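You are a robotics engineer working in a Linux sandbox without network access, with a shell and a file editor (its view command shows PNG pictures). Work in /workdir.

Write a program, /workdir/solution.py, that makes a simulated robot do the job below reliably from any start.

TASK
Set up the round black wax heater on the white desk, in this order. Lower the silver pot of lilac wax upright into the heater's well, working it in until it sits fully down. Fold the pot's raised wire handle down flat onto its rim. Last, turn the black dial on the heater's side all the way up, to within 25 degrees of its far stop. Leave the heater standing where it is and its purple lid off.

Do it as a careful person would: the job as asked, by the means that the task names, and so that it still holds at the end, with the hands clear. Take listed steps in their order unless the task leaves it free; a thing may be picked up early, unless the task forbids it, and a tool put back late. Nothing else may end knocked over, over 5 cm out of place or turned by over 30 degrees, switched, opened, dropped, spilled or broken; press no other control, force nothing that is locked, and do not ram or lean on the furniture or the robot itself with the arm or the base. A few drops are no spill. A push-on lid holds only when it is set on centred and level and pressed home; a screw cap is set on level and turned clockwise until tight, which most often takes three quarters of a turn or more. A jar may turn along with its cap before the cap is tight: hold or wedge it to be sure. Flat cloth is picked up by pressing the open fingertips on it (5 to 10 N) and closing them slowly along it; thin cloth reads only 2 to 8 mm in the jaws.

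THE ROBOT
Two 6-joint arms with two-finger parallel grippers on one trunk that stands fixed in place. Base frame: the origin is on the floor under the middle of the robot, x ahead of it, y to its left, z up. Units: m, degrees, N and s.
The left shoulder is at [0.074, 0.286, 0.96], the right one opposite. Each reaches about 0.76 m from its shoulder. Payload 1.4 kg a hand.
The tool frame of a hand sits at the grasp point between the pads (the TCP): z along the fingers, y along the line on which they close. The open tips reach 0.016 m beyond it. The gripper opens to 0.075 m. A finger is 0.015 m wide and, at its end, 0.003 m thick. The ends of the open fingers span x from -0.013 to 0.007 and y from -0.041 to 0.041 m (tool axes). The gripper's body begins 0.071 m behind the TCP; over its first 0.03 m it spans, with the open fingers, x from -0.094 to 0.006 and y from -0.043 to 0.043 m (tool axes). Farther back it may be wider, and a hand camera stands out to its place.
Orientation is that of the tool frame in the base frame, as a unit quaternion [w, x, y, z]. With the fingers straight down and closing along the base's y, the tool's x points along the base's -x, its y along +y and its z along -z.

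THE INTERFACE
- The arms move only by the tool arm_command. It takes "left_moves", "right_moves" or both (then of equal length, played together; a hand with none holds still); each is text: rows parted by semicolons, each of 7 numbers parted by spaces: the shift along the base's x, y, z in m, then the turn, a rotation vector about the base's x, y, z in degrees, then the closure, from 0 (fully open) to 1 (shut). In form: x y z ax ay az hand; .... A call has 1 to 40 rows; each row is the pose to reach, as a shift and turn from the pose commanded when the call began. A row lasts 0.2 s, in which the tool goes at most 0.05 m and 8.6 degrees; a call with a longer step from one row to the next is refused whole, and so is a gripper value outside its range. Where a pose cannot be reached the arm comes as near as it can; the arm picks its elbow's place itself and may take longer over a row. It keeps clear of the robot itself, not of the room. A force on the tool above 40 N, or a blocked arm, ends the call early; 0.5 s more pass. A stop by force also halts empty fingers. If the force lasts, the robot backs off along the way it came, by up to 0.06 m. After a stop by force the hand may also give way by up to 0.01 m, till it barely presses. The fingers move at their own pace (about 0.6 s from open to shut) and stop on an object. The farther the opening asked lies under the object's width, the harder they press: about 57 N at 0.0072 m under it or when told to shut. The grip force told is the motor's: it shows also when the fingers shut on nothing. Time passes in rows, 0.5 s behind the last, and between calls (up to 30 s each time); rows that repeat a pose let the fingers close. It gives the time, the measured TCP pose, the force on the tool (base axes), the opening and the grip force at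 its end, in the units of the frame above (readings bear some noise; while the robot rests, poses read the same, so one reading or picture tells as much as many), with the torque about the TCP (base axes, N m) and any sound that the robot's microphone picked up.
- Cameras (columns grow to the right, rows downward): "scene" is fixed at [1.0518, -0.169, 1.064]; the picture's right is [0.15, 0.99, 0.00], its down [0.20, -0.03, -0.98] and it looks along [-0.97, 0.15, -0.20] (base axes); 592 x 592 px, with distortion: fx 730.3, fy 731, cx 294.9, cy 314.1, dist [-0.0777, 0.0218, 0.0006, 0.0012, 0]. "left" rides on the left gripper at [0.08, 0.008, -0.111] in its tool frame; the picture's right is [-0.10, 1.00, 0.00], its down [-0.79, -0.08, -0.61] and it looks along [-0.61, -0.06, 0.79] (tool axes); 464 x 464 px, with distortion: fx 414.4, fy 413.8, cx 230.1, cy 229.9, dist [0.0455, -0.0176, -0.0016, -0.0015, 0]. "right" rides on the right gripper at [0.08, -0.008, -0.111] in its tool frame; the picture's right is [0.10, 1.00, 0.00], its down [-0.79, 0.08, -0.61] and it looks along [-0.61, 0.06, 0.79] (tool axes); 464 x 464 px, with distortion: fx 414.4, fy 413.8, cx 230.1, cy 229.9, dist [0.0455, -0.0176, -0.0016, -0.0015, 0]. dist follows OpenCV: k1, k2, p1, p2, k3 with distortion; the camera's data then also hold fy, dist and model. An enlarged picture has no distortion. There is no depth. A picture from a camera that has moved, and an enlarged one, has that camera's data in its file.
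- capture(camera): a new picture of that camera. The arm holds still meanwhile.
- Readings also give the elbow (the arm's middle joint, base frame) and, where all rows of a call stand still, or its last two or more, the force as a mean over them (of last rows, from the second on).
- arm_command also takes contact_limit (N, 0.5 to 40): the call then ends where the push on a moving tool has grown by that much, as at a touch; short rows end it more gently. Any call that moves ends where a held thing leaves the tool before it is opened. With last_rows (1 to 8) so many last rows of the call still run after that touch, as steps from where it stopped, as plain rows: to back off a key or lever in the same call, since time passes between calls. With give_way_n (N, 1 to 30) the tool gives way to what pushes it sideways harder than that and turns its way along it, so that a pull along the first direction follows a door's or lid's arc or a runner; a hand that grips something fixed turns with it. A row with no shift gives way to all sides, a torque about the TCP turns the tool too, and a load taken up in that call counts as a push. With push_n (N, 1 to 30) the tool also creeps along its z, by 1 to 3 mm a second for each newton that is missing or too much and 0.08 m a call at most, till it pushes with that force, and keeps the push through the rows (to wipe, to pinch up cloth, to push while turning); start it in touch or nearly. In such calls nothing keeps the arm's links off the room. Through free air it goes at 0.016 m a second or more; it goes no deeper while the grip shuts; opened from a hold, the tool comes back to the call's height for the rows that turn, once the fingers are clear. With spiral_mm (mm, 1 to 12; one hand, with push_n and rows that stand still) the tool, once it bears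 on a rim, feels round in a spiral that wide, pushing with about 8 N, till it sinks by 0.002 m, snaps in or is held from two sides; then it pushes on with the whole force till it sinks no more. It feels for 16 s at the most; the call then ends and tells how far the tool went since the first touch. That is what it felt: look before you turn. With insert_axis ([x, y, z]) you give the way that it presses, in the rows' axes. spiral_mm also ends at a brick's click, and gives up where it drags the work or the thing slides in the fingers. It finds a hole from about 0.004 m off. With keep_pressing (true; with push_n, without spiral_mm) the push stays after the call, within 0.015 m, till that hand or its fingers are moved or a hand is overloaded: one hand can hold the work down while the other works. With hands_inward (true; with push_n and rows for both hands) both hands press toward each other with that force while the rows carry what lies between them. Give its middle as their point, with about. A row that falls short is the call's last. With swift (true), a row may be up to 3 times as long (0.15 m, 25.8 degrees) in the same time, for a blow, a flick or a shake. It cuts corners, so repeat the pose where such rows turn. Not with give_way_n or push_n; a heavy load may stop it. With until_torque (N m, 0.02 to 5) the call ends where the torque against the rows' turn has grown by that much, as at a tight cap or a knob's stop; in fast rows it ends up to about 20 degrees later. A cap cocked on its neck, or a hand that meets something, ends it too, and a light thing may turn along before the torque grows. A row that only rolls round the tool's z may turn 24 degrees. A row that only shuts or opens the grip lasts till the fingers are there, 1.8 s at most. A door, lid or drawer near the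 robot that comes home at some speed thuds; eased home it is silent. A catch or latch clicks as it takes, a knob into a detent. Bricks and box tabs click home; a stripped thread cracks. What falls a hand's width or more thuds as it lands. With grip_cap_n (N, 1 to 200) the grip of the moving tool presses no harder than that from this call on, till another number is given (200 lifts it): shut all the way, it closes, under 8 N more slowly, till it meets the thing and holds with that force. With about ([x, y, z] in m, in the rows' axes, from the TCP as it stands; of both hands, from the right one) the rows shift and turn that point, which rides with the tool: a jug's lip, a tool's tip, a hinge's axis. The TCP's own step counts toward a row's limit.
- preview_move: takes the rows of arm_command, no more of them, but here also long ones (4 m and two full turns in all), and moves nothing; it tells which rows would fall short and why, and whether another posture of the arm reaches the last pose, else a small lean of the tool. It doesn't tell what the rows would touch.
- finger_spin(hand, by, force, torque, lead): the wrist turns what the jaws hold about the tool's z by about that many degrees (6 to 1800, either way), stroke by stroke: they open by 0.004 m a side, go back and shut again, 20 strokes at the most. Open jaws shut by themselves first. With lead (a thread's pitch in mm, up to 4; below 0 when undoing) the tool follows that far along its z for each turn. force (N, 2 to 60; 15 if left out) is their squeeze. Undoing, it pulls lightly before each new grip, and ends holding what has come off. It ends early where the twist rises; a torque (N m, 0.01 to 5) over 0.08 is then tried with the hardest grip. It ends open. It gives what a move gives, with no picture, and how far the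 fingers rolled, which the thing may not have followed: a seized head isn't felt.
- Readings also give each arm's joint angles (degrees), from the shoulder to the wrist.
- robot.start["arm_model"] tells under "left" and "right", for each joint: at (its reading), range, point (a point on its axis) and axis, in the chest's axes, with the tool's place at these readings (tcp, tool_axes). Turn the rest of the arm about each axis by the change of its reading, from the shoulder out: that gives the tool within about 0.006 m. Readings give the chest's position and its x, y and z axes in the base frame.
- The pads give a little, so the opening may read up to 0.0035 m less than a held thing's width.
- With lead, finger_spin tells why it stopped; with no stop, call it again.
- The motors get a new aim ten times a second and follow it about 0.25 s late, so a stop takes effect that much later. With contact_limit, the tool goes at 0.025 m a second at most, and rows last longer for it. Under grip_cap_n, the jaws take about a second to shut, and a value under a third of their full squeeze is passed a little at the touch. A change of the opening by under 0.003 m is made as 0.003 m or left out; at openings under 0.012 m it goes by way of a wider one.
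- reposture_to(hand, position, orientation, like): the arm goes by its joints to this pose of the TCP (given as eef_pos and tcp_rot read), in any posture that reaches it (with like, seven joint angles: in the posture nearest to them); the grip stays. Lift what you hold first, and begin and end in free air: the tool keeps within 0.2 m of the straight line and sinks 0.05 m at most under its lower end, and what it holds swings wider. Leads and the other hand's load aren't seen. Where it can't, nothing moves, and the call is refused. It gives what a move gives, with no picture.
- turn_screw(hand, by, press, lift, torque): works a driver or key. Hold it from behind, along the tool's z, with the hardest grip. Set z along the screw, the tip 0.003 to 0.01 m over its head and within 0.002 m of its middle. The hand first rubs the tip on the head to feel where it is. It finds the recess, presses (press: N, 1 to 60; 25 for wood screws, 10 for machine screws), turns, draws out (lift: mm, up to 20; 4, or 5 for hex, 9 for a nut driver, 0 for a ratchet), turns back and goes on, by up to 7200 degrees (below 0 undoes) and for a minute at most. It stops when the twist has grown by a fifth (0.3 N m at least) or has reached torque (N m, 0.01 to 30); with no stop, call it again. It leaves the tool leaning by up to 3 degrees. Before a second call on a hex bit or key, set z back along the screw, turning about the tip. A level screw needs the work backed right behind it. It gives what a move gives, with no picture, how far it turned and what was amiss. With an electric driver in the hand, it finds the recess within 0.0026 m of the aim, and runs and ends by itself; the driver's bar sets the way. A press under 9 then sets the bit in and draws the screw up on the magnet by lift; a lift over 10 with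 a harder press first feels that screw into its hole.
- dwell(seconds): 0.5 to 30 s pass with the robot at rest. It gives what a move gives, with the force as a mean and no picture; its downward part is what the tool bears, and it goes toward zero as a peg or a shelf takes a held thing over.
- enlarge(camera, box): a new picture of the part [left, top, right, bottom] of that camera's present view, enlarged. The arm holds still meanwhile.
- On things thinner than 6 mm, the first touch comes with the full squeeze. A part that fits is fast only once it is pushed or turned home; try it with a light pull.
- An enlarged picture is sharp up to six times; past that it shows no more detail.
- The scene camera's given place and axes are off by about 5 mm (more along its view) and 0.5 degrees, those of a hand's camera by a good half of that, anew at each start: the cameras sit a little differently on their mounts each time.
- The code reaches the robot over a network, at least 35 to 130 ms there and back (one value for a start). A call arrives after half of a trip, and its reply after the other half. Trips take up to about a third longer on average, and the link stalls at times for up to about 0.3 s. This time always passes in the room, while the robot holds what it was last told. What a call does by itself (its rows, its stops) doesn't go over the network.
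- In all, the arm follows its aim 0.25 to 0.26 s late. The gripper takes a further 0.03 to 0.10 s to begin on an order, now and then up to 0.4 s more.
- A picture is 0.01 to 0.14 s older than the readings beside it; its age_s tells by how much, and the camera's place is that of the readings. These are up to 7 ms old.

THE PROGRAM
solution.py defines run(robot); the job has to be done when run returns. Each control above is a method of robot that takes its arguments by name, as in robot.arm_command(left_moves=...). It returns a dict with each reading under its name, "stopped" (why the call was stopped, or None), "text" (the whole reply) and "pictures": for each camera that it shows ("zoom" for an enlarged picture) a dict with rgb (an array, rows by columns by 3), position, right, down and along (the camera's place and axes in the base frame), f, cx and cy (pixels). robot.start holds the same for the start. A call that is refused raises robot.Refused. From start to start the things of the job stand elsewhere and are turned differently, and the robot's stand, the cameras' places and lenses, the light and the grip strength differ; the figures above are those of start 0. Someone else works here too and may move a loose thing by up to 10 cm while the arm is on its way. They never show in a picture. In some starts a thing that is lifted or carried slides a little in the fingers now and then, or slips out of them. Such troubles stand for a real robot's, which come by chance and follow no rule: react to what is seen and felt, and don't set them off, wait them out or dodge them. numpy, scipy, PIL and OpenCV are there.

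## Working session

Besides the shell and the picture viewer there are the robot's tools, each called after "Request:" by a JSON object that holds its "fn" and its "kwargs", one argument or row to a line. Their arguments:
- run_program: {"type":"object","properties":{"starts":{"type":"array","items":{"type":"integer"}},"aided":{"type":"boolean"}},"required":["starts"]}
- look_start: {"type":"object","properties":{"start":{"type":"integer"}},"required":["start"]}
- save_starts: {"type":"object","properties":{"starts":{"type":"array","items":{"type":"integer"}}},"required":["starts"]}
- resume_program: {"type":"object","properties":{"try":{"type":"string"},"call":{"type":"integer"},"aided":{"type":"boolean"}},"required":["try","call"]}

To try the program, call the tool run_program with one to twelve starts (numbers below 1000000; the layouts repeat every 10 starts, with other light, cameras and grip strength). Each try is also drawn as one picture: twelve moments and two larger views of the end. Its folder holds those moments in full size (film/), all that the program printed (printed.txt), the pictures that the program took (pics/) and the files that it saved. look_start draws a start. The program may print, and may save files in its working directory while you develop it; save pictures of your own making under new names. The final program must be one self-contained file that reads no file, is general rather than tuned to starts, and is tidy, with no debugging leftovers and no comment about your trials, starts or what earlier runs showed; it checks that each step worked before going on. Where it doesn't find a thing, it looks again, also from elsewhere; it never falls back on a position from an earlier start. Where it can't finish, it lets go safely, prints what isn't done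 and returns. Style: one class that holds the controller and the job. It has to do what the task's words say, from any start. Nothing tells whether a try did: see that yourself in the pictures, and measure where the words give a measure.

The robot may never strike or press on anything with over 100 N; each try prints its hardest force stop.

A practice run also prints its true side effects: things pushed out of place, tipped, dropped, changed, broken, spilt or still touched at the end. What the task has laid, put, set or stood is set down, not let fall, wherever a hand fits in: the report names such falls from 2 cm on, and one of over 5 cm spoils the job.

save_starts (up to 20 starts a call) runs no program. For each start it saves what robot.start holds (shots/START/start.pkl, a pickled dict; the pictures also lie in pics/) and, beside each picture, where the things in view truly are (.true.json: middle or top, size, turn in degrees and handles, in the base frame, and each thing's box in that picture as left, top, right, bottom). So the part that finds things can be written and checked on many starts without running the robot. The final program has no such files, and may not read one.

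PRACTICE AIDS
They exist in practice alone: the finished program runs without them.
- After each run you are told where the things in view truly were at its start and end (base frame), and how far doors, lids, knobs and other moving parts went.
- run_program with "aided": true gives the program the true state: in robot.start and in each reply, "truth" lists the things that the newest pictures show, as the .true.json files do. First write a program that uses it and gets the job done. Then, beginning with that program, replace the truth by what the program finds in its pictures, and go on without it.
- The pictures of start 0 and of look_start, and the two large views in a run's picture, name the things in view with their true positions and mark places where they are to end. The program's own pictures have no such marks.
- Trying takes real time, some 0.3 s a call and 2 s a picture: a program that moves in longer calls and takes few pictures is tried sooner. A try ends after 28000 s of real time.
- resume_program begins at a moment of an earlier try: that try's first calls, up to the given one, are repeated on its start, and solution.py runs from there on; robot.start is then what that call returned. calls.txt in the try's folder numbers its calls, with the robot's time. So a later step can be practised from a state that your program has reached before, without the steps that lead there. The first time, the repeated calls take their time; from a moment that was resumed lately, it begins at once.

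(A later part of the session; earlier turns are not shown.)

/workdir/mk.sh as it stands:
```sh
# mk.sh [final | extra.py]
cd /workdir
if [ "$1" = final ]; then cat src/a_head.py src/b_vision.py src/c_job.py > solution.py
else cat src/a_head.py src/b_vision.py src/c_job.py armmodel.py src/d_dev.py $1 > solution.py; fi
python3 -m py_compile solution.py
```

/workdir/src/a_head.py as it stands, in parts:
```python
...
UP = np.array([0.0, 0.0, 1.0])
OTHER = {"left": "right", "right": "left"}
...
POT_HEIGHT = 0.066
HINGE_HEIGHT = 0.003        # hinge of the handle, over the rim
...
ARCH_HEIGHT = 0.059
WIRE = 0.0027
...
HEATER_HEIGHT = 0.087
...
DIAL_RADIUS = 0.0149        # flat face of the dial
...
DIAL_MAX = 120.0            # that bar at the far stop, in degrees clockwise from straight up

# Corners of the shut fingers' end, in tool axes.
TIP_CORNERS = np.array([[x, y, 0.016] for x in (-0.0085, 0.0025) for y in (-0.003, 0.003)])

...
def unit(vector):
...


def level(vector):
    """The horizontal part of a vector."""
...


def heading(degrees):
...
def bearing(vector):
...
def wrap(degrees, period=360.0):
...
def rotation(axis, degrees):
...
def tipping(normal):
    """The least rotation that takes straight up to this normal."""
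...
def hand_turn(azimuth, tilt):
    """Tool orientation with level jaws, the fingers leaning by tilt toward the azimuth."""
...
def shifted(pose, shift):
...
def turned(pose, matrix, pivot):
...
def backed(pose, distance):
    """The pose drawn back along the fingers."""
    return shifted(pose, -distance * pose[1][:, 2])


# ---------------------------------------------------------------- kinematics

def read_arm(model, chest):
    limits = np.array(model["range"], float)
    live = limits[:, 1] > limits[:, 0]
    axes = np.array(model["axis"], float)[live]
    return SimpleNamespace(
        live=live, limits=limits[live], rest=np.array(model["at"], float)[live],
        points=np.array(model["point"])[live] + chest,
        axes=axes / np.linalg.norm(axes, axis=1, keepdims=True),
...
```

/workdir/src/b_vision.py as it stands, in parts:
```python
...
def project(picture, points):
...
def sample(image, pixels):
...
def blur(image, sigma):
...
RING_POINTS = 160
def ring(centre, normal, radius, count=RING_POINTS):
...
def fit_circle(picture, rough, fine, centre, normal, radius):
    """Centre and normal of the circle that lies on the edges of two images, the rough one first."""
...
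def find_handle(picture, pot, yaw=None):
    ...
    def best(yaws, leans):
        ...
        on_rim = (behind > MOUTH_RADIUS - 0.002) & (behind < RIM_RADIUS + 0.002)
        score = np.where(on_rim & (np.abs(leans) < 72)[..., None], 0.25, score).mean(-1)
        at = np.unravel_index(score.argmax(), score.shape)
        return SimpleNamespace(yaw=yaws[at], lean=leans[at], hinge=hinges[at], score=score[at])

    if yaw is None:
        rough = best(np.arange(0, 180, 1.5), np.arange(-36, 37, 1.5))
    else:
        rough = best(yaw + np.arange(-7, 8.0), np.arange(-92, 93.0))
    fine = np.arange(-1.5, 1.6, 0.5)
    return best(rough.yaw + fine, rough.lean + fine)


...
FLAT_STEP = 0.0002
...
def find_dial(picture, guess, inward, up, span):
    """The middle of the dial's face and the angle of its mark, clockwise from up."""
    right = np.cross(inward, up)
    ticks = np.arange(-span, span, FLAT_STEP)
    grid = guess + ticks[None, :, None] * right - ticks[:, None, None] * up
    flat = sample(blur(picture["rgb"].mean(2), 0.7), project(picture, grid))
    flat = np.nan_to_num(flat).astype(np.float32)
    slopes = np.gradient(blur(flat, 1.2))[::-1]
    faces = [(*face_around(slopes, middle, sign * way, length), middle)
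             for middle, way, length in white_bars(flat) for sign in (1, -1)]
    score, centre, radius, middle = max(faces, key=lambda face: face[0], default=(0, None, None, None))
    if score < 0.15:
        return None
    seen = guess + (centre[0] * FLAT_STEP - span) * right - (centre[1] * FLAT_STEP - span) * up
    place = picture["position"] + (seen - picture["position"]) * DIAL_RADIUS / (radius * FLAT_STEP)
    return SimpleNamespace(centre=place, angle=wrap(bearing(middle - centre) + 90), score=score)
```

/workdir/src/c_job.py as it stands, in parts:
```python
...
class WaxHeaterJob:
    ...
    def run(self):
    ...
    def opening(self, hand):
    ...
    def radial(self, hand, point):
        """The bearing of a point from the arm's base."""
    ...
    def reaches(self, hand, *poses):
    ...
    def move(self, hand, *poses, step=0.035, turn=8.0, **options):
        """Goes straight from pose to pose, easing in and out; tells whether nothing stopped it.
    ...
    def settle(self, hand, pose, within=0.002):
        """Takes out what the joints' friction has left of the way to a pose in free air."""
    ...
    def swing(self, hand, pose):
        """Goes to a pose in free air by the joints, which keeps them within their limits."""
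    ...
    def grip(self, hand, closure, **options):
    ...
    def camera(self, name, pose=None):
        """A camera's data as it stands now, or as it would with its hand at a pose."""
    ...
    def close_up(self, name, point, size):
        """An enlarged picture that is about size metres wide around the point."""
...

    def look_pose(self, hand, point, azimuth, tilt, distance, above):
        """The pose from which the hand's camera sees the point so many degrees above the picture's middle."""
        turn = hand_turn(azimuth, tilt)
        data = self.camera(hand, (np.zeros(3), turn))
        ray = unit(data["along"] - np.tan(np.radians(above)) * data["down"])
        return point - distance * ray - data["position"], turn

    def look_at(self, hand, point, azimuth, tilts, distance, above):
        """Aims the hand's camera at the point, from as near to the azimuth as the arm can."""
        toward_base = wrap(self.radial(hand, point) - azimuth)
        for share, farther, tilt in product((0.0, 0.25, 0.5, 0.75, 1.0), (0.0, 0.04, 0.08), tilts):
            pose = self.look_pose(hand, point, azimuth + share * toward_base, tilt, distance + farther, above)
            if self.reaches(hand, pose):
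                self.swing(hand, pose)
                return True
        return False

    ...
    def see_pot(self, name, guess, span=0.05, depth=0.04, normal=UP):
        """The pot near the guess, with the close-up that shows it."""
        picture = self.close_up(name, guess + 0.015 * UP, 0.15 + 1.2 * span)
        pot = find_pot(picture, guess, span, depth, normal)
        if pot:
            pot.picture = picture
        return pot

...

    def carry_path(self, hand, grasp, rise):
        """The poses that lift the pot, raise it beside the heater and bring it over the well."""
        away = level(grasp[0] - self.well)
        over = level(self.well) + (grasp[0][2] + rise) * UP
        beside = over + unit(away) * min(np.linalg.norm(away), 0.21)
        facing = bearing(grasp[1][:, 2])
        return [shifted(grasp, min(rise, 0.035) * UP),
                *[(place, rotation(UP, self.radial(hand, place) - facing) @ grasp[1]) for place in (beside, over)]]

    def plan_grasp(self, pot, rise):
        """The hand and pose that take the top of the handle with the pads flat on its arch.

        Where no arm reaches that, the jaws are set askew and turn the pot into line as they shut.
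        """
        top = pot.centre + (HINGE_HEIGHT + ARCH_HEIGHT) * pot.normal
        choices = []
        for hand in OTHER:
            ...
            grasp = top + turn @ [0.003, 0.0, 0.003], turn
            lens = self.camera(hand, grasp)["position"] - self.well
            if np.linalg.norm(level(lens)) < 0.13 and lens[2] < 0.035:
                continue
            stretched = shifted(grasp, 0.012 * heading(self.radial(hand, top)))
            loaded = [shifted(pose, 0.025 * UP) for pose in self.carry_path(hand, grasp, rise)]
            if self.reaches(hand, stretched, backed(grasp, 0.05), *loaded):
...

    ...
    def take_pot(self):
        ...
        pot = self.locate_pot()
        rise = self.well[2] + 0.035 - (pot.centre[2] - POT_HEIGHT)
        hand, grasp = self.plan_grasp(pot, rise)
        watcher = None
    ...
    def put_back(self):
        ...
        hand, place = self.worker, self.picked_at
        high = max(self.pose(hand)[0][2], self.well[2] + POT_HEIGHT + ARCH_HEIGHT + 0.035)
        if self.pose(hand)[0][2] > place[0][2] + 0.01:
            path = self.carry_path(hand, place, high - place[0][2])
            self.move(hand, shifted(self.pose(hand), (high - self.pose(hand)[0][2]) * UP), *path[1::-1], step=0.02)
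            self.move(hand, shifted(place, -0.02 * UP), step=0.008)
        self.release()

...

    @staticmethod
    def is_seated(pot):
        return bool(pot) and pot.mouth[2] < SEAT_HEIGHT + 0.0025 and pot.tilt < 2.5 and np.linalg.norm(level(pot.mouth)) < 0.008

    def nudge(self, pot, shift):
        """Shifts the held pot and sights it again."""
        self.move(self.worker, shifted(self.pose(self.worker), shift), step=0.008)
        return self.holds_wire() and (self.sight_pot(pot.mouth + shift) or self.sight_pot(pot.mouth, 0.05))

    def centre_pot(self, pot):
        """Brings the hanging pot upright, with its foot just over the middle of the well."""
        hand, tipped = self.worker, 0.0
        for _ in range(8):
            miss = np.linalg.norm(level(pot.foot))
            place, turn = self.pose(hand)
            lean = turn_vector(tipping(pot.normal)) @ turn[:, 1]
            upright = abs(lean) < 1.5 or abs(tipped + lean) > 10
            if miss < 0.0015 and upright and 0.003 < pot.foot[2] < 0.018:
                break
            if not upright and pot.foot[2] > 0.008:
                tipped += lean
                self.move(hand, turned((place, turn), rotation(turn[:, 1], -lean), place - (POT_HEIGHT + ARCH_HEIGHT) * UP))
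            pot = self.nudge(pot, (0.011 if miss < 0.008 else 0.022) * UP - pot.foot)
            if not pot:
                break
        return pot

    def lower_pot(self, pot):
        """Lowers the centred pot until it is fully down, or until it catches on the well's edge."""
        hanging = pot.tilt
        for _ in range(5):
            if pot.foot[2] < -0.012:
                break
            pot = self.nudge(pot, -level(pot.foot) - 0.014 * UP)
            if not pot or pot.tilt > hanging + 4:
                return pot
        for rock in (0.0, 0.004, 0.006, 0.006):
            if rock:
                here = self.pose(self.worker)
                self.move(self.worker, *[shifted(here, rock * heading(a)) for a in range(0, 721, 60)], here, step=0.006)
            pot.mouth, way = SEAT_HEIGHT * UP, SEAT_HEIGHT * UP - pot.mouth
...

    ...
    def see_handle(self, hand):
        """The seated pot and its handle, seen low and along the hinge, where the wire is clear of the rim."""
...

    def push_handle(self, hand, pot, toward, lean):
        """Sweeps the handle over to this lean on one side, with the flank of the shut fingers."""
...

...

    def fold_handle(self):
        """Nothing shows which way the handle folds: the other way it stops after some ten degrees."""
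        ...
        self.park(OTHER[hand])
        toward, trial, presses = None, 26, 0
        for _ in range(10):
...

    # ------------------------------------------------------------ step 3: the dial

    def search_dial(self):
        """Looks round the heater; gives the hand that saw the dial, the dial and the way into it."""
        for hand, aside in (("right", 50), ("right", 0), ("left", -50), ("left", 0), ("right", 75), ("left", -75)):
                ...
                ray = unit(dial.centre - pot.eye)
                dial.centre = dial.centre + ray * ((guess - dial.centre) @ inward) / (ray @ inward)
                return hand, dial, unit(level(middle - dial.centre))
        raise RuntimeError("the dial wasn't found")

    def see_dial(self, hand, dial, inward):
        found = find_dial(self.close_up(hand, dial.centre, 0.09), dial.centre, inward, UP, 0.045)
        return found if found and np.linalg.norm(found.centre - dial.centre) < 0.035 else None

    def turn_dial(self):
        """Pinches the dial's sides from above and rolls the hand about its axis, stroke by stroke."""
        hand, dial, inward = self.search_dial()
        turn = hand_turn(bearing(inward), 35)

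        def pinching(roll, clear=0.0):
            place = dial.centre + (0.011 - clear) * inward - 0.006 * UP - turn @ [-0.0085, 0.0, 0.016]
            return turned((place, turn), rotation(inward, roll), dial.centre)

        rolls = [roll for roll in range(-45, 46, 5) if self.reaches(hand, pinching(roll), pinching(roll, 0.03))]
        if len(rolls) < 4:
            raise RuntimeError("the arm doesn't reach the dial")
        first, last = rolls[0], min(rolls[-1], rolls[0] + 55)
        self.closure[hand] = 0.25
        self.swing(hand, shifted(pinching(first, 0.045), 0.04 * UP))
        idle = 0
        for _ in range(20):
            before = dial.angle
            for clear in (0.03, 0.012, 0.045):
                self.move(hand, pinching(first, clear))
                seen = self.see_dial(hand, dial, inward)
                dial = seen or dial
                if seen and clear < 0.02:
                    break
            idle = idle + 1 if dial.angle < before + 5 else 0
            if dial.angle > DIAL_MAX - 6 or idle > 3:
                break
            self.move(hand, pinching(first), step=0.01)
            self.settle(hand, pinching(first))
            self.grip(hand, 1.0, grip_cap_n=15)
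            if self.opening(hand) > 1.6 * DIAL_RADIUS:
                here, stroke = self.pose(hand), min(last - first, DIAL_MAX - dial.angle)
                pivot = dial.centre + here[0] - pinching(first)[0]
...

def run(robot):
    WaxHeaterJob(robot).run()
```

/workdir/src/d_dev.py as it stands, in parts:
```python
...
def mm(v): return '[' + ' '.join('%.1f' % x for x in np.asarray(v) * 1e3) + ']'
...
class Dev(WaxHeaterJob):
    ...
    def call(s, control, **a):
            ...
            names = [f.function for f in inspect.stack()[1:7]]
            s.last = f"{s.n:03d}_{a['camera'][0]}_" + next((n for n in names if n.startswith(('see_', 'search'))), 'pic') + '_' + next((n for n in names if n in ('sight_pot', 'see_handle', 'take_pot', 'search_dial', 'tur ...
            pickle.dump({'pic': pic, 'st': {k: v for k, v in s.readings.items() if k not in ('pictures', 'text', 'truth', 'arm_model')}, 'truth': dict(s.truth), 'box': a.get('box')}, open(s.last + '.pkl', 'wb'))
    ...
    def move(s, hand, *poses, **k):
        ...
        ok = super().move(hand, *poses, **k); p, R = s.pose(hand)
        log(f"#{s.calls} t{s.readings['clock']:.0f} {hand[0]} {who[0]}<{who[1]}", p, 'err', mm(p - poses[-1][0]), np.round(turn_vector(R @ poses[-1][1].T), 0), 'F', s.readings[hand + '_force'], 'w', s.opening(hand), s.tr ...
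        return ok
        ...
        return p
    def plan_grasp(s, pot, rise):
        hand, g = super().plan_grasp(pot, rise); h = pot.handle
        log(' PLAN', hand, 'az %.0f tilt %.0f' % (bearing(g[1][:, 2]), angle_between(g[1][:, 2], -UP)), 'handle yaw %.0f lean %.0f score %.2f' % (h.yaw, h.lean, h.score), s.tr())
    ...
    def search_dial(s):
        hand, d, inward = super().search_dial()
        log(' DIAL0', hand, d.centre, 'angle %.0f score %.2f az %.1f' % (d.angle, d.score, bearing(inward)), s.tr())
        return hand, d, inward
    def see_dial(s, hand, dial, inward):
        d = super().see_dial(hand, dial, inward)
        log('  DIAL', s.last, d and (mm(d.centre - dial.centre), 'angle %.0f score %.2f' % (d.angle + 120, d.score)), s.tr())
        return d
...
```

View /workdir/start0/pics/000_scene.png

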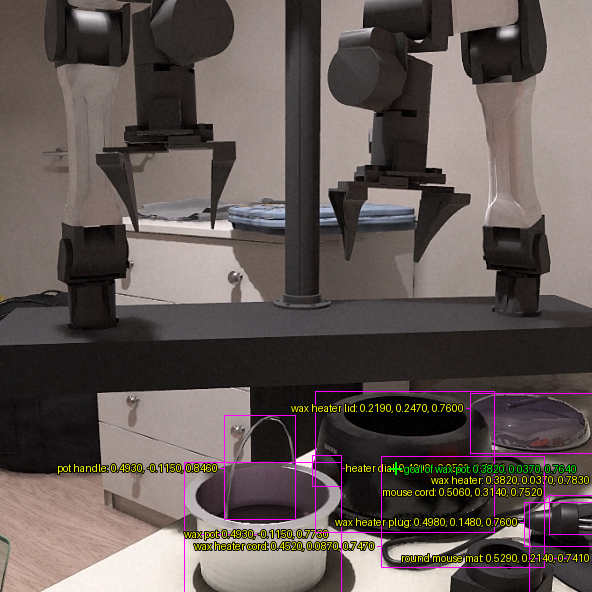

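```bash
cd /workdir && cp -r src src_ctx3 && python3 - <<'EOF'
import re
a=open('src/a_head.py').read()
a=a.replace('''# Corners of the shut fingers' end, in tool axes.
''','''WRIST = 0.2                 # from the TCP back to the wrist's joints

# Corners of the shut fingers' end, in tool axes.
''')
a=a.replace('''    return shifted(pose, -distance * pose[1][:, 2])
''','''    return shifted(pose, -distance * pose[1][:, 2])


def corrected(pose, view):
    """The pose to command for one that was planned on a view from the same hand.

    The hand sits a little askew on its wrist, which shows as a tilt of level things,
    so things seem to drift as the wrist moves away from where it was for the view.
    """
    way = backed(pose, WRIST)[0] - view.wrist
    return shifted(pose, way - tipping(view.normal) @ way)
''')
open('src/a_head.py','w').write(a)

b=open('src/b_vision.py').read()
b=b.replace("rough = best(yaw + np.arange(-7, 8.0), np.arange(-92, 93.0))","rough = best(yaw + np.arange(-5, 6.0), np.arange(-92, 93.0))")
b=b.replace('''    place = picture["position"] + (seen - picture["position"]) * DIAL_RADIUS / (radius * FLAT_STEP)
    return SimpleNamespace(centre=place, angle=wrap(bearing(middle - centre) + 90), score=score)
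''','''    place = picture["position"] + (seen - picture["position"]) * DIAL_RADIUS / (radius * FLAT_STEP)
    return SimpleNamespace(centre=place, angle=wrap(bearing(middle - centre) + 90), score=score)


def dial_centre(picture, rough, inward):
    """The middle of the dial's face from its outline, where nearly all of that shows."""
    grey = blur(picture["rgb"].mean(2), 0.8)
    face = np.nanmedian(sample(grey, project(picture, ring(rough, -inward, 0.8 * DIAL_RADIUS))))
    unlike = 20 * np.abs(grey - face) / (np.abs(grey - face) + 6)
    circle = fit_circle(picture, unlike, unlike, rough, -inward, DIAL_RADIUS)
    return circle.centre if circle and len(circle.spokes) > 0.8 * RING_POINTS else rough
''')
open('src/b_vision.py','w').write(b)

c=open('src/c_job.py').read()
c=c.replace('''    def look_pose(self, hand, point, azimuth, tilt, distance, above):
        """The pose from which the hand's camera sees the point so many degrees above the picture's middle."""
        turn = hand_turn(azimuth, tilt)
''','''    def look_pose(self, hand, point, turn, distance, above):
        """The pose from which the hand's camera sees the point so many degrees above the picture's middle."""
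''')
c=c.replace('''            pose = self.look_pose(hand, point, azimuth + share * toward_base, tilt, distance + farther, above)
''','''            turn = hand_turn(azimuth + share * toward_base, tilt)
            pose = self.look_pose(hand, point, turn, distance + farther, above)
''')
c=c.replace('''            pot.picture = picture
''','''            pot.picture, pot.camera = picture, name
            pot.wrist = backed(self.pose(name), WRIST)[0] if name in OTHER else None
''')
c=c.replace('''    def carry_path(self, hand, grasp, rise):
''','''    def carry_path(self, hand, grasp):
''')
c=c.replace('''        over = level(self.well) + (grasp[0][2] + rise) * UP
''','''        over = level(self.well) + (grasp[0][2] + HEATER_HEIGHT + 0.035) * UP
''')
c=c.replace("return [shifted(grasp, min(rise, 0.035) * UP),","return [shifted(grasp, 0.035 * UP),")
c=c.replace("def plan_grasp(self, pot, rise):","def plan_grasp(self, pot):")
c=c.replace('''            lens = self.camera(hand, grasp)["position"] - self.well
''','''            if pot.camera == hand:
                grasp = corrected(grasp, pot)
            lens = self.camera(hand, grasp)["position"] - self.well
''')
c=c.replace("self.carry_path(hand, grasp, rise)","self.carry_path(hand, grasp)")
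c=c.replace('''        rise = self.well[2] + 0.035 - (pot.centre[2] - POT_HEIGHT)
''','')
c=c.replace("self.plan_grasp(pot, rise)","self.plan_grasp(pot)")
c=c.replace('''        high = max(self.pose(hand)[0][2], self.well[2] + POT_HEIGHT + ARCH_HEIGHT + 0.035)
        if self.pose(hand)[0][2] > place[0][2] + 0.01:
            path = self.carry_path(hand, place, high - place[0][2])
            self.move(hand, shifted(self.pose(hand), (high - self.pose(hand)[0][2]) * UP), *path[1::-1], step=0.02)
''','''        here, (lifted, beside, over) = self.pose(hand), self.carry_path(hand, place)
        if np.linalg.norm(here[0] - place[0]) > 0.01:
            self.move(hand, shifted(here, max(over[0][2] - here[0][2], 0.0) * UP), beside, lifted, step=0.02)
''')
old=c[c.index("    def push_handle("):c.index("    def fold_handle(")]
new='''    @staticmethod
    def sweep_path(pot, ahead, leans, turn):
        """The poses that bring the flank of the shut fingers behind the wire and take it through these leans."""
        ahead = unit(ahead - (ahead @ pot.normal) * pot.normal)
        slant, flank = unit(ahead + pot.normal), unit(ahead - pot.normal)
        corners = TIP_CORNERS @ turn.T
        edge = corners[np.argsort(corners @ flank)[2:]].mean(0)
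        places = []
        for lean in leans:
            wire = pot.centre + HINGE_HEIGHT * pot.normal + ARCH_HEIGHT * (
                np.sin(np.radians(lean)) * ahead + np.cos(np.radians(lean)) * pot.normal)
            places.append(wire - np.interp(lean, [0, 90], [0.016, 0.011]) * slant - WIRE / 2 * flank - edge)
        if leans[-1] >= 90:
            places.append(places[-1] - 0.014 * pot.normal)
        behind = places[0] - 0.014 * flank
        return [corrected((place, turn), pot) for place in (behind + 0.03 * pot.normal, behind, *places)]

    def push_handle(self, hand, pot, toward, lean):
        """Sweeps the handle over to this lean on one side, after a look with the hand turned as it will push."""
        across = np.cross(pot.normal, pot.handle.hinge)
        side = np.sign(across @ toward)
        ahead, leans = side * across, np.linspace(side * pot.handle.lean, lean, 10)
        for tilt in (15, 25, 5, 35):
            turn = (rotation(np.cross(pot.normal, ahead), 25) @ tipping(pot.normal)
                    @ hand_turn(self.radial(hand, pot.centre), tilt))
            look, path = self.look_pose(hand, pot.centre, turn, 0.26, 15), self.sweep_path(pot, ahead, leans, turn)
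            if self.reaches(hand, look, path[0], path[2], path[-1]):
                break
        else:
            raise RuntimeError("the arm doesn't reach the handle")
        self.closure[hand] = 1.0
        self.move(hand, look)
        pot = self.see_pot(hand, pot.centre) or pot
        above, behind, *sweep = self.sweep_path(pot, ahead, leans, turn)
        overhead = (pot.centre[2] + 0.105) * UP
        self.move(hand, (level(above[0]) + overhead, turn))
        self.move(hand, above, behind, step=0.015)
        self.settle(hand, behind)
        self.move(hand, *sweep, step=0.008)
        here = self.pose(hand)
        clear = level(here[0]) + overhead, turn
        self.move(hand, shifted(here, 0.025 * pot.normal - 0.01 * ahead), clear, step=0.02)
        self.settle(hand, clear, 0.008)
        self.move(hand, shifted(self.pose(hand), -0.08 * heading(self.radial(hand, pot.centre))))

'''
c=c.replace(old,new)
old=c[c.index("        toward, trial, presses = None, 26, 0"):c.index("    # ------------------------------------------------------------ step 3")]
new='''        toward, trials, presses = None, 0, 0
        while trials < 8 and presses < 6:
            pot = self.see_handle(hand)
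            lean, across = pot.handle.lean, np.cross(pot.normal, pot.handle.hinge)
            if abs(lean) > (85 if presses < 2 else 80):
                return
            if abs(lean) < 45:
                self.hinge_yaw = pot.handle.yaw
            if abs(lean) > 13:
                self.push_handle(hand, pot, lean * across, 90)
                presses += 1
            else:
                toward = across if toward is None else -toward
                self.push_handle(hand, pot, toward, 26 + 2 * trials)
                trials += 1
        raise RuntimeError("the handle doesn't lie flat")

'''
c=c.replace(old,new)
old=c[c.index("                dial.centre = dial.centre + ray *"):c.index("def run(robot):")]
new='''                dial.centre = dial.centre + ray * ((guess - dial.centre) @ inward) / (ray @ inward)
                dial.inward = unit(level(middle - dial.centre))
                return hand, dial, pot
        raise RuntimeError("the dial wasn't found")

    @staticmethod
    def pinch_pose(dial, roll, depth):
        """The pose with the fingertips beside the dial, so deep behind its face and rolled about its axis."""
        turn = hand_turn(bearing(dial.inward), 35)
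        place = dial.centre + depth * dial.inward - 0.002 * UP - turn @ TIP_CORNERS[:2].mean(0)
        return turned((place, turn), rotation(dial.inward, roll), dial.centre)

    def see_dial(self, hand, dial):
        picture = self.close_up(hand, dial.centre, 0.09)
        found = find_dial(picture, dial.centre, dial.inward, UP, 0.045)
        if not found or np.linalg.norm(found.centre - dial.centre) > 0.035:
            return None
        found.centre, found.inward = dial_centre(picture, found.centre, dial.inward), dial.inward
        return found

    def face_dial(self, hand, dial, roll, depths):
        """Comes up to the dial at this roll, measuring it at each depth, and from farther off if need be."""
        for attempt in (depths, (-0.035, -0.018, -0.004), (-0.05, -0.03, -0.01)):
            for depth in attempt:
                self.move(hand, self.pinch_pose(dial, roll, depth))
                seen = self.see_dial(hand, dial)
                dial = seen or dial
            if seen:
                return seen
        raise RuntimeError("the dial was lost from sight")

    def stroke_dial(self, hand, dial, roll, by, drift, depth):
        """Pinches the dial and rolls it on, following its drift; tells whether the jaws kept hold of it."""
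        pinch = self.pinch_pose(dial, roll, depth)
        self.move(hand, pinch, step=0.01)
        self.settle(hand, pinch)
        self.grip(hand, 1.0, grip_cap_n=15)
        if self.opening(hand) > 1.6 * DIAL_RADIUS:
            here = self.pose(hand)
            pivot = dial.centre + here[0] - pinch[0]
            self.move(hand, *[shifted(turned(here, rotation(dial.inward, angle), pivot), angle * drift)
                              for angle in np.linspace(0, by, 9)[1:]], turn=5)
        held = self.opening(hand) > 1.6 * DIAL_RADIUS
        self.grip(hand, 0.25)
        self.move(hand, shifted(self.pose(hand), -(depth + 0.004) * dial.inward))
        return held

    def turn_dial(self):
        """Pinches the dial's sides from above and rolls the hand about its axis, stroke by stroke.

        The dial seems to drift as the hand rolls. It is measured from both ends of the stroke,
        so that the stroke follows this drift and leaves the heater where it is.
        """
        hand, dial, view = self.search_dial()
        rolls = [roll for roll in range(-45, 46, 5)
                 if self.reaches(hand, *[self.pinch_pose(dial, roll, depth) for depth in (-0.02, 0.02)])]
        if len(rolls) < 4:
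            raise RuntimeError("the arm doesn't reach the dial")
        first = max(rolls[0], min(-25, rolls[-1] - 50))
        last = min(rolls[-1], first + 50)
        approach = self.pinch_pose(dial, last, -0.035)
        dial.centre = dial.centre + corrected(approach, view)[0] - approach[0]
        self.closure[hand] = 0.25
        self.swing(hand, shifted(self.pinch_pose(dial, last, -0.035), 0.04 * UP))
        end = self.face_dial(hand, dial, last, (-0.025, -0.002))
        self.move(hand, self.pinch_pose(end, last, -0.025))
        start = self.face_dial(hand, end, first, (-0.025, -0.002))
        drifts, depth, idle = [], 0.011, 0
        while start.angle < DIAL_MAX - 6 and idle < 4 and len(drifts) < 20:
            drifts.append((end.centre - start.centre) / (last - first))
            before, by = start.angle, min(last - first, DIAL_MAX - start.angle)
            if not self.stroke_dial(hand, start, first, by, np.median(drifts, 0), depth):
                depth = min(depth + 0.002, 0.017)
            end = self.face_dial(hand, end, last, (-0.002,))
            start.centre = end.centre - np.median(drifts, 0) * (last - first)
            start = self.face_dial(hand, start, first, (-0.002,))
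            idle = idle + 1 if start.angle < before + 5 else 0
        self.move(hand, shifted(self.pinch_pose(start, first, -0.035), 0.04 * UP))
        if start.angle < DIAL_MAX - 15:
            raise RuntimeError("the dial didn't turn all the way")


'''
c=c.replace(old,new)
c=c.replace('"""Looks round the heater; gives the hand that saw the dial, the dial and the way into it."""','"""Looks round the heater; gives the hand that saw the dial, the dial and the pot as seen with it."""')
open('src/c_job.py','w').write(c)

d=open('src/d_dev.py').read()
d=d.replace("def plan_grasp(s, pot, rise):","def plan_grasp(s, pot):").replace("super().plan_grasp(pot, rise)","super().plan_grasp(pot)")
d=d.replace("hand, d, inward = super().search_dial()","hand, d, v = super().search_dial(); inward = d.inward").replace("return hand, d, inward","return hand, d, v")
d=d.replace("def see_dial(s, hand, dial, inward):","def see_dial(s, hand, dial):").replace("super().see_dial(hand, dial, inward)","super().see_dial(hand, dial)")
d=d.replace("'angle %.0f score %.2f' % (d.angle + 120, d.score))","mm(d.centre), 'angle %.0f score %.2f' % (d.angle + 120, d.score))")
d=d.replace("if who[0] == 'turn_dial' else ''","if 'dial' in who[0] else ''")
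d=d.replace("('sight_pot', 'see_handle', 'take_pot',","('sight_pot', 'see_handle', 'push_handle', 'take_pot',")
open('src/d_dev.py','w').write(d)
EOF
sh mk.sh && grep -n "turn_dial\|DIAL" runs/010_start25/log.txt | cut -c1-220 | head -40
```

```text
73: DIAL0 right [0.415 0.005 0.785] angle -114 score 0.53 az 111.6 T pot-well [3.0 0.0 0.0] tilt 0 yaw -31.0 h -0.0 heater [0.382 0.107] dial 0.0
74:#64 t96 r swing<turn_dial [ 0.432 -0.041  0.821] err [0.5 2.0 -5.7] [-0.  1.  0.] F [2.8, 0.0, -1.4] w 0.0559 
75:#65 t97 r turn_dial<run [ 0.43  -0.026  0.795] err [3.3 2.3 8.8] [ 1. -2.  0.] F [-0.1, -1.3, 4.0] w 0.0559 [0.382, 0.107]
76:  DIAL 026_r_see_dial_turn_dial ('[11.1 9.4 -19.4]', 'angle 3 score 0.66') T pot-well [3.0 0.0 0.0] tilt 0 yaw -31.0 h -0.0 heater [0.382 0.107] dial 0.0
77:#67 t98 r turn_dial<run [ 0.428 -0.006  0.764] err [-3.1 -3.4 -2.7] [-0.  0.  0.] F [-1.3, -1.9, 2.9] w 0.0559 [0.382, 0.107]
78:  DIAL 027_r_see_dial_turn_dial ('[2.3 -0.2 0.5]', 'angle 3 score 0.77') T pot-well [3.0 0.0 0.0] tilt 0 yaw -31.0 h -0.0 heater [0.382 0.107] dial 0.0
79:#69 t100 r turn_dial<run [0.432 0.01  0.768] err [3.8 1.1 0.4] [-0. -0. -0.] F [-1.1, -2.7, 2.0] w 0.0559 [0.382, 0.108]
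80:#70 t101 r settle<turn_dial [0.43  0.009 0.766] err [1.0 0.4 -1.0] [ 0. -0. -0.] F [1.1, 0.1, 0.4] w 0.0559 
82:#72 t108 r turn_dial<run [0.428 0.009 0.782] err [-4.3 0.4 15.2] [0. 0. 0.] F [-8.0, -5.9, 5.6] w 0.0328 [0.384, 0.111]
84:#74 t110 r turn_dial<run [ 0.437 -0.003  0.77 ] err [1.2 4.4 -2.1] [ 0. -0. -0.] F [0.6, 0.6, 0.9] w 0.0558 [0.384, 0.111]
85:#75 t113 r turn_dial<run [ 0.439 -0.022  0.767] err [-0.4 -3.1 0.1] [0. 1. 0.] F [0.0, 0.2, 2.6] w 0.0558 [0.384, 0.111]
86:  DIAL 028_r_see_dial_turn_dial ('[4.2 -0.3 1.5]', 'angle 55 score 0.71') T pot-well [3.0 -1.0 0.0] tilt 0 yaw -31.0 h -0.0 heater [0.384 0.111] dial 50.5
87:#77 t114 r turn_dial<run [ 0.434 -0.004  0.764] err [-3.7 -1.0 -4.3] [-0.  0.  0.] F [-0.8, -2.4, 2.1] w 0.0558 [0.384, 0.111]
88:  DIAL 029_r_see_dial_turn_dial ('[0.2 0.5 -0.3]', 'angle 54 score 0.75') T pot-well [3.0 -1.0 0.0] tilt 0 yaw -31.0 h -0.0 heater [0.384 0.111] dial 50.5
89:#79 t116 r turn_dial<run [0.436 0.008 0.77 ] err [3.2 -1.0 1.4] [-0. -0. -0.] F [-0.2, -2.4, 0.2] w 0.0558 [0.384, 0.111]
90:#80 t116 r settle<turn_dial [0.434 0.01  0.769] err [0.4 1.6 1.0] [ 0. -0. -0.] F [1.0, 0.5, 0.0] w 0.0558 
92:#82 t123 r turn_dial<run [0.433 0.013 0.787] err [-1.0 1.4 17.6] [ 0. -1.  0.] F [-9.8, -5.6, 4.6] w 0.0332 [0.387, 0.116]
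94:#84 t125 r turn_dial<run [ 0.441 -0.005  0.771] err [-0.2 1.8 -3.2] [ 0. -0. -0.] F [-10.8, -3.8, 1.8] w 0.0561 [0.387, 0.116]
95:#85 t128 r turn_dial<run [ 0.448 -0.021  0.77 ] err [3.6 -1.4 1.3] [ 0.  0. -0.] F [0.2, 0.4, 1.2] w 0.0561 [0.387, 0.116]
96:  DIAL 030_r_see_dial_turn_dial None T pot-well [3.0 -1.0 0.0] tilt 0 yaw -30.0 h -0.0 heater [0.387 0.116] dial 106.1
97:#87 t129 r turn_dial<run [ 0.434 -0.002  0.767] err [-3.4 0.6 -1.1] [-1. -0.  1.] F [-0.3, -2.1, 3.1] w 0.0561 [0.387, 0.116]
98:  DIAL 031_r_see_dial_turn_dial ('[4.6 4.6 -0.1]', 'angle 109 score 0.73') T pot-well [3.0 -1.0 0.0] tilt 0 yaw -30.0 h -0.0 heater [0.387 0.116] dial 106.1
99:#89 t131 r turn_dial<run [0.438 0.011 0.769] err [0.1 -2.7 0.3] [ 0. -0. -0.] F [-2.7, -2.6, 2.6] w 0.0561 [0.387, 0.116]
100:#90 t132 r settle<turn_dial [0.44  0.013 0.77 ] err [2.4 -0.0 1.5] [ 0. -0. -0.] F [-1.0, -2.1, 2.7] w 0.0561 
101:#91 t133 r settle<turn_dial [0.437 0.014 0.767] err [-1.0 0.5 -1.3] [-0.  0. -0.] F [-1.4, -1.4, 2.2] w 0.0561 
103:#93 t140 r turn_dial<run [0.437 0.017 0.787] err [-2.0 1.1 19.0] [0. 0. 0.] F [-7.1, -4.2, 5.8] w 0.0337 [0.391, 0.121]
105:#95 t142 r turn_dial<run [0.445 0.002 0.769] err [-2.4 2.4 -6.1] [-0.  0. -0.] F [-8.0, -3.5, 2.3] w 0.0566 [0.391, 0.121]
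106:#96 t145 r turn_dial<run [ 0.45  -0.019  0.768] err [1.3 -4.2 -0.8] [-0.  1. -1.] F [0.5, 0.5, 0.4] w 0.0566 [0.391, 0.121]
107:  DIAL 032_r_see_dial_turn_dial ('[5.6 -3.7 2.8]', 'angle 170 score 0.71') T pot-well [3.0 -1.0 0.0] tilt 0 yaw -29.0 h -0.0 heater [0.391 0.121] dial 162.6
108:#98 t146 r turn_dial<run [ 0.445 -0.005  0.77 ] err [-2.9 -3.8 -1.3] [-0. -0.  0.] F [-1.8, -3.3, 2.5] w 0.0566 [0.391, 0.121]
109:  DIAL 033_r_see_dial_turn_dial ('[-1.5 12.3 -3.7]', 'angle 164 score 0.74') T pot-well [3.0 -1.0 0.0] tilt 0 yaw -29.0 h -0.0 heater [0.391 0.121] dial 162.6
110:#100 t148 r turn_dial<run [0.445 0.024 0.77 ] err [3.6 1.7 3.0] [ 0. -1.  0.] F [-1.5, -3.2, 2.7] w 0.0566 [0.391, 0.121]
111:#101 t149 r settle<turn_dial [0.444 0.023 0.768] err [2.5 1.1 0.8] [ 0.  0. -1.] F [0.4, -0.4, 2.2] w 0.0566 
112:#102 t150 r settle<turn_dial [0.441 0.022 0.766] err [-0.8 -0.1 -1.4] [-0.  0. -0.] F [0.1, -0.5, 1.5] w 0.0566 
114:#104 t157 r turn_dial<run [0.439 0.024 0.786] err [-4.5 0.6 18.8] [1. 1. 0.] F [-7.3, -4.9, 6.6] w 0.0338 [0.394, 0.125]
116:#106 t159 r turn_dial<run [0.445 0.012 0.762] err [-1.2 8.0 0.0] [1. 0. 0.] F [4.0, 2.6, 1.3] w 0.0558 [0.394, 0.125]
117:#107 t162 r turn_dial<run [ 0.456 -0.014  0.772] err [3.6 -7.9 5.0] [ 0.  0. -1.] F [0.1, -0.2, 2.2] w 0.0558 [0.394, 0.125]
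118:  DIAL 034_r_see_dial_turn_dial ('[4.9 -8.0 4.2]', 'angle 226 score 0.70') T pot-well [3.0 0.0 0.0] tilt 0 yaw -28.0 h -0.0 heater [0.394 0.125] dial 220.3
119:#109 t163 r turn_dial<run [0.449 0.    0.77 ] err [-1.8 -2.4 -1.4] [-0. -0.  0.] F [-3.4, -1.4, 1.6] w 0.0558 [0.394, 0.125]
120:  DIAL 035_r_see_dial_turn_dial ('[-1.1 12.6 -4.0]', 'angle 223 score 0.73') T pot-well [3.0 0.0 0.0] tilt 0 yaw -28.0 h -0.0 heater [0.394 0.125] dial 220.3
```

Request:
{"fn": "run_program", "kwargs": {
  "starts": [26,27,28,25,21],
  "aided": true
}}

```text
start 26: the program ran to its end; ended at 133 s after 92 calls; force stops 0; side effects: none; picture: runs/011_start26/film.png
truly, at the start (base frame, m): wax pot middle [0.682, -0.041, 0.773], turned 158.0 degrees; wax heater well top [0.417, 0.072, 0.764], turned -45.0 degrees; pot handle middle [0.682, -0.041, 0.846], turned to 90.0 degrees (shut 0.0, open 100.0); heater dial middle [0.455, -0.014, 0.786], turned to 0.0 degrees (shut 0.0, open 240.0); wax heater middle [0.417, 0.072, 0.783], turned -45.0 degrees; wax heater lid middle [0.254, 0.283, 0.76], turned -45.0 degrees; wax heater cord middle [0.487, 0.123, 0.747]; wax heater plug middle [0.533, 0.184, 0.76], turned -27.0 degrees; round mouse mat middle [0.564, 0.249, 0.741], turned -45.0 degrees; mouse middle [0.554, 0.306, 0.761], turned -37.0 degrees; mouse cord middle [0.541, 0.35, 0.752]; silver striped mouse middle [0.614, 0.256, 0.761], turned -31.0 degrees
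truly, at the end (base frame, m): wax pot middle [0.419, 0.075, 0.797], turned 146.0 degrees; wax heater well top [0.417, 0.072, 0.764], turned -45.0 degrees; pot handle middle [0.399, 0.045, 0.833], turned to 0.0 degrees (shut 0.0, open 100.0); heater dial middle [0.455, -0.014, 0.786], turned to 0.0 degrees (shut 0.0, open 240.0); wax heater lid middle [0.254, 0.283, 0.76], turned -45.0 degrees; scooter handlebar middle [0.45, -0.571, 0.791], turned to 0.1 degrees (shut 0.0, open -66.0); mouse cord middle [0.541, 0.35, 0.752]; mouse middle [0.554, 0.306, 0.761], turned -37.0 degrees; lacquer tin lid middle [0.561, 0.605, 0.888], turned -51.0 degrees; fixing kit box middle [0.36, 0.668, 0.762], turned -47.0 degrees; lacquer tin middle [0.561, 0.605, 0.854], turned -51.0 degrees; wax heater plug middle [0.533, 0.184, 0.76], turned -27.0 degrees; round mouse mat middle [0.564, 0.249, 0.741], turned -45.0 degrees; wax heater middle [0.417, 0.072, 0.783], turned -45.0 degrees; wax heater cord middle [0.487, 0.123, 0.747]; narrow paint brush middle [0.631, 0.398, 0.773], turned -48.0 degrees
truly, parts that move: pot handle turns from 0 (shut) to 100 (open) degrees: 90 at the start, 0 to 100 on the way, 0 at the end; heater dial turns from 0 (shut) to 240 (open) degrees: 0 at the start, 0 to 0 on the way, 0 at the end; ctrl key slides from 0 (shut) to 3 (open) mm: -0 at the start, -0 to -0 on the way, -0 at the end; fn key slides from 0 (shut) to 3 (open) mm: -0 at the start, -0 to -0 on the way, -0 at the end; shift key slides from 0 (shut) to 3 (open) mm: -0 at the start, -0 to -0 on the way, -0 at the end; alt key slides from 0 (shut) to 3 (open) mm: -0 at the start, -0 to -0 on the way, -0 at the end; caps key slides from 0 (shut) to 3 (open) mm: -0 at the start, -0 to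 -0 on the way, -0 at the end; z key slides from 0 (shut) to 3 (open) mm: -0 at the start, -0 to -0 on the way, -0 at the end
Not done: turning the dial up (the right arm can't reach where it has to go).

start 27: the program ran to its end; ended at 182 s after 133 calls; force stops 0; side effects: none; picture: runs/011_start27/film.png
truly, at the start (base frame, m): wax pot middle [0.581, -0.051, 0.773], turned 25.0 degrees; wax heater well top [0.382, 0.037, 0.764], turned -45.0 degrees; pot handle middle [0.581, -0.051, 0.846], turned to 90.0 degrees (shut 0.0, open 100.0); heater dial middle [0.42, -0.049, 0.786], turned to 0.0 degrees (shut 0.0, open 240.0); wax heater middle [0.382, 0.037, 0.783], turned -45.0 degrees; wax heater cord middle [0.452, 0.087, 0.747]; wax heater lid middle [0.219, 0.248, 0.76], turned -45.0 degrees; wax heater plug middle [0.498, 0.148, 0.76], turned -27.0 degrees; round mouse mat middle [0.529, 0.214, 0.741], turned -45.0 degrees; mouse middle [0.519, 0.27, 0.761], turned -37.0 degrees; silver striped mouse middle [0.578, 0.221, 0.761], turned -31.0 degrees; mouse cord middle [0.506, 0.314, 0.752]; narrow paint brush middle [0.596, 0.363, 0.773], turned -48.0 degrees; laptop power brick middle [0.7, 0.166, 0.754], turned -53.0 degrees
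truly, at the end (base frame, m): wax pot middle [0.383, 0.036, 0.797], turned 47.0 degrees; wax heater well top [0.38, 0.034, 0.764], turned -46.0 degrees; pot handle middle [0.356, 0.061, 0.836], turned to 4.3 degrees (shut 0.0, open 100.0); heater dial middle [0.416, -0.053, 0.786], turned to 240.0 degrees (shut 0.0, open 240.0); wax heater lid middle [0.219, 0.248, 0.76], turned -45.0 degrees; lacquer tin middle [0.526, 0.57, 0.854], turned -51.0 degrees; scooter handlebar middle [0.414, -0.607, 0.791], turned to 0.1 degrees (shut 0.0, open -66.0); mouse cord middle [0.506, 0.314, 0.752]; mouse middle [0.519, 0.27, 0.761], turned -37.0 degrees; primer tin middle [0.525, 0.569, 0.778], turned -51.0 degrees; fuse box cover middle [0.402, 0.704, 0.815], turned -47.0 degrees; letter middle [0.382, 0.719, 0.829], its own corners [[0.202, 0.691, 0.828], [0.348, 0.54, 0.829], [0.561, 0.746, 0.829], [0.415, 0.897, 0.828]], 100% lying open; narrow paint brush middle [0.596, 0.363, 0.773], turned -48.0 degrees; round mouse mat middle [0.529, 0.214, 0.741], turned -45.0 degrees; wax heater plug middle [0.499, 0.148, 0.76], turned -26.0 degrees; old modem middle [0.616, 0.362, 0.754], turned -48.0 degrees
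truly, parts that move: pot handle turns from 0 (shut) to 100 (open) degrees: 90 at the start, 4.3 to 97.8 on the way, 4.3 at the end; heater dial turns from 0 (shut) to 240 (open) degrees: 0 at the start, 0 to 240 on the way, 240 at the end; ctrl key slides from 0 (shut) to 3 (open) mm: -0 at the start, -0 to -0 on the way, -0 at the end; fn key slides from 0 (shut) to 3 (open) mm: -0 at the start, -0 to -0 on the way, -0 at the end; alt key slides from 0 (shut) to 3 (open) mm: -0 at the start, -0 to -0 on the way, -0 at the end; shift key slides from 0 (shut) to 3 (open) mm: -0 at the start, -0 to -0 on the way, -0 at the end; z key slides from 0 (shut) to 3 (open) mm: -0 at the start, -0 to -0 on the way, -0 at the end; x key slides from 0 (shut) to 3 (open) mm: -0 at the start, -0 to -0 on the way, -0 at the end
Done: the pot is seated, its handle is flat and the dial is turned up.

start 28: the program ran to its end; ended at 105 s after 75 calls; force stops 0; side effects: none; picture: runs/011_start28/film.png
truly, at the start (base frame, m): wax pot middle [0.657, -0.153, 0.773], turned 96.0 degrees; wax heater well top [0.417, 0.001, 0.764], turned -45.0 degrees; pot handle middle [0.657, -0.153, 0.846], turned to 90.0 degrees (shut 0.0, open 100.0); heater dial middle [0.455, -0.085, 0.786], turned to 0.0 degrees (shut 0.0, open 240.0); wax heater middle [0.417, 0.001, 0.783], turned -45.0 degrees; wax heater lid middle [0.255, 0.212, 0.76], turned -45.0 degrees; wax heater cord middle [0.487, 0.052, 0.747]; wax heater plug middle [0.533, 0.113, 0.76], turned -27.0 degrees; round mouse mat middle [0.564, 0.178, 0.741], turned -45.0 degrees; mouse middle [0.554, 0.235, 0.761], turned -37.0 degrees; mouse cord middle [0.541, 0.279, 0.752]; silver striped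 mouse middle [0.614, 0.185, 0.761], turned -31.0 degrees; scooter handlebar middle [0.45, -0.642, 0.791], turned to 0.1 degrees (shut 0.0, open -66.0); screw middle [0.348, 0.411, 0.742], turned -25.0 degrees
truly, at the end (base frame, m): wax pot middle [0.42, 0.003, 0.797], turned 45.0 degrees; wax heater well top [0.417, 0.001, 0.764], turned -45.0 degrees; pot handle middle [0.394, 0.029, 0.833], turned to 0.6 degrees (shut 0.0, open 100.0); heater dial middle [0.455, -0.085, 0.786], turned to 0.0 degrees (shut 0.0, open 240.0); screw middle [0.348, 0.411, 0.742], turned -25.0 degrees; wax heater lid middle [0.255, 0.212, 0.76], turned -45.0 degrees; mouse cord middle [0.541, 0.279, 0.752]; scooter handlebar middle [0.45, -0.642, 0.791], turned to 0.1 degrees (shut 0.0, open -66.0); mouse middle [0.554, 0.235, 0.761], turned -37.0 degrees; round mouse mat middle [0.564, 0.178, 0.741], turned -45.0 degrees; wax heater plug middle [0.533, 0.113, 0.76], turned -27.0 degrees; silver striped mouse middle [0.614, 0.185, 0.761], turned -31.0 degrees
truly, parts that move: pot handle turns from 0 (shut) to 100 (open) degrees: 90 at the start, 0.6 to 97.6 on the way, 0.6 at the end; heater dial turns from 0 (shut) to 240 (open) degrees: 0 at the start, 0 to 0 on the way, 0 at the end; scooter handlebar turns from 0 (shut) to -66 (open) degrees: 0.1 at the start, 0.1 to 0.1 on the way, 0.1 at the end; fn key slides from 0 (shut) to 3 (open) mm: -0 at the start, -0 to -0 on the way, -0 at the end; ctrl key slides from 0 (shut) to 3 (open) mm: -0 at the start, -0 to -0 on the way, -0 at the end; alt key slides from 0 (shut) to 3 (open) mm: -0 at the start, -0 to -0 on the way, -0 at the end; space key slides from 0 (shut) to 3 (open) mm: -0 at the start, -0 to -0 on the way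, -0 at the end; shift key slides from 0 (shut) to 3 (open) mm: -0 at the start, -0 to -0 on the way, -0 at the end
Not done: turning the dial up (the right arm can't reach where it has to go).

start 25: the program ran to its end; ended at 109 s after 81 calls; force stops 0; side effects: steering is still touched; picture: runs/011_start25/film.png
truly, at the start (base frame, m): wax pot middle [0.596, -0.04, 0.773], turned -67.0 degrees; wax heater well top [0.382, 0.107, 0.764], turned -45.0 degrees; pot handle middle [0.596, -0.04, 0.846], turned to 90.0 degrees (shut 0.0, open 100.0); heater dial middle [0.42, 0.021, 0.786], turned to 0.0 degrees (shut 0.0, open 240.0); wax heater middle [0.382, 0.107, 0.783], turned -45.0 degrees; wax heater cord middle [0.452, 0.158, 0.747]; wax heater plug middle [0.498, 0.219, 0.76], turned -27.0 degrees; wax heater lid middle [0.219, 0.318, 0.76], turned -45.0 degrees; round mouse mat middle [0.529, 0.284, 0.741], turned -45.0 degrees; mouse middle [0.519, 0.341, 0.761], turned -37.0 degrees; silver striped mouse middle [0.578, 0.291, 0.761], turned -31.0 degrees; mouse cord middle [0.506, 0.385, 0.752]
truly, at the end (base frame, m): wax pot middle [0.385, 0.106, 0.797], turned -32.0 degrees; wax heater well top [0.382, 0.107, 0.764], turned -45.0 degrees; pot handle middle [0.404, 0.137, 0.833], turned to -0.0 degrees (shut 0.0, open 100.0); heater dial middle [0.42, 0.021, 0.786], turned to 0.0 degrees (shut 0.0, open 240.0); wax heater lid middle [0.219, 0.318, 0.76], turned -45.0 degrees; scooter handlebar middle [0.414, -0.536, 0.791], turned to 0.1 degrees (shut 0.0, open -66.0); screw middle [0.313, 0.518, 0.742], turned -25.0 degrees; mouse cord middle [0.506, 0.385, 0.752]; mouse middle [0.519, 0.341, 0.761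], turned -37.0 degrees; wax heater plug middle [0.498, 0.219, 0.76], turned -27.0 degrees; round mouse mat middle [0.529, 0.284, 0.741], turned -45.0 degrees; wax heater middle [0.382, 0.107, 0.783], turned -45.0 degrees; wax heater cord middle [0.452, 0.158, 0.747]; silver striped mouse middle [0.578, 0.291, 0.761], turned -31.0 degrees; fuse box cover middle [0.402, 0.774, 0.815], turned -47.0 degrees; letter middle [0.382, 0.789, 0.829], its own corners [[0.202, 0.762, 0.828], [0.348, 0.61, 0.829], [0.562, 0.817, 0.829], [0.416, 0.968, 0.828]], 100% lying open
truly, parts that move: pot handle turns from 0 (shut) to 100 (open) degrees: 90 at the start, -0 to 90 on the way, -0 at the end; heater dial turns from 0 (shut) to 240 (open) degrees: 0 at the start, 0 to 0 on the way, 0 at the end; ctrl key slides from 0 (shut) to 3 (open) mm: -0 at the start, -0 to -0 on the way, -0 at the end; fn key slides from 0 (shut) to 3 (open) mm: -0 at the start, -0 to -0 on the way, -0 at the end; shift key slides from 0 (shut) to 3 (open) mm: -0 at the start, -0 to -0 on the way, -0 at the end; alt key slides from 0 (shut) to 3 (open) mm: -0 at the start, -0 to -0 on the way, -0 at the end; z key slides from 0 (shut) to 3 (open) mm: -0 at the start, -0 to -0 on the way, -0 at the end; x key slides from 0 (shut) to 3 (open) mm: -0 at the start, -0 to -0 on the way, -0 at the end
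Not done: turning the dial up (the right arm can't reach where it has to go).

start 21: the program ran to its end; ended at 167 s after 116 calls; force stops 0; side effects: none; picture: runs/011_start21/film.png
truly, at the start (base frame, m): wax pot middle [0.558, -0.177, 0.773], turned -171.0 degrees; wax heater well top [0.417, 0.001, 0.764], turned -45.0 degrees; pot handle middle [0.558, -0.177, 0.846], turned to 90.0 degrees (shut 0.0, open 100.0); heater dial middle [0.455, -0.085, 0.786], turned to 0.0 degrees (shut 0.0, open 240.0); wax heater middle [0.417, 0.001, 0.783], turned -45.0 degrees; wax heater lid middle [0.255, 0.212, 0.76], turned -45.0 degrees; wax heater cord middle [0.487, 0.052, 0.747]; wax heater plug middle [0.533, 0.113, 0.76], turned -27.0 degrees; round mouse mat middle [0.564, 0.178, 0.741], turned -45.0 degrees; mouse middle [0.554, 0.235, 0.761], turned -37.0 degrees; scooter handlebar middle [0.45, -0.642, 0.791], turned to 0.1 degrees (shut 0.0, open -66.0); mouse cord middle [0.541, 0.279, 0.752]; silver striped mouse middle [0.614, 0.185, 0.761], turned -31.0 degrees
truly, at the end (base frame, m): wax pot middle [0.42, 0.004, 0.797], turned -141.0 degrees; wax heater well top [0.417, 0.001, 0.764], turned -45.0 degrees; pot handle middle [0.443, -0.025, 0.834], turned to 2.1 degrees (shut 0.0, open 100.0); heater dial middle [0.455, -0.085, 0.786], turned to 0.0 degrees (shut 0.0, open 240.0); wax heater lid middle [0.255, 0.212, 0.76], turned -45.0 degrees; mouse cord middle [0.541, 0.279, 0.752]; scooter handlebar middle [0.45, -0.642, 0.791], turned to 0.1 degrees (shut 0.0, open -66.0); mouse middle [0.554, 0.235, 0.761], turned -37.0 degrees; round mouse mat middle [0.564, 0.178, 0.741], turned -45.0 degrees; wax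 heater plug middle [0.533, 0.113, 0.76], turned -27.0 degrees; silver striped mouse middle [0.614, 0.185, 0.761], turned -31.0 degrees
truly, parts that move: pot handle turns from 0 (shut) to 100 (open) degrees: 90 at the start, 2.1 to 100 on the way, 2.1 at the end; heater dial turns from 0 (shut) to 240 (open) degrees: 0 at the start, 0 to 0 on the way, 0 at the end; scooter handlebar turns from 0 (shut) to -66 (open) degrees: 0.1 at the start, 0.1 to 0.1 on the way, 0.1 at the end; fn key slides from 0 (shut) to 3 (open) mm: -0 at the start, -0 to -0 on the way, -0 at the end; alt key slides from 0 (shut) to 3 (open) mm: -0 at the start, -0 to -0 on the way, -0 at the end; z key slides from 0 (shut) to 3 (open) mm: -0 at the start, -0 to -0 on the way, -0 at the end; x key slides from 0 (shut) to 3 (open) mm: -0 at the start, -0 to -0 on the way, -0 at the end; space key slides from 0 (shut) to 3 (open) mm: -0 at the start, -0 to -0 on the way, -0 at the end
Not done: turning the dial up (the right arm can't reach where it has to go).
```

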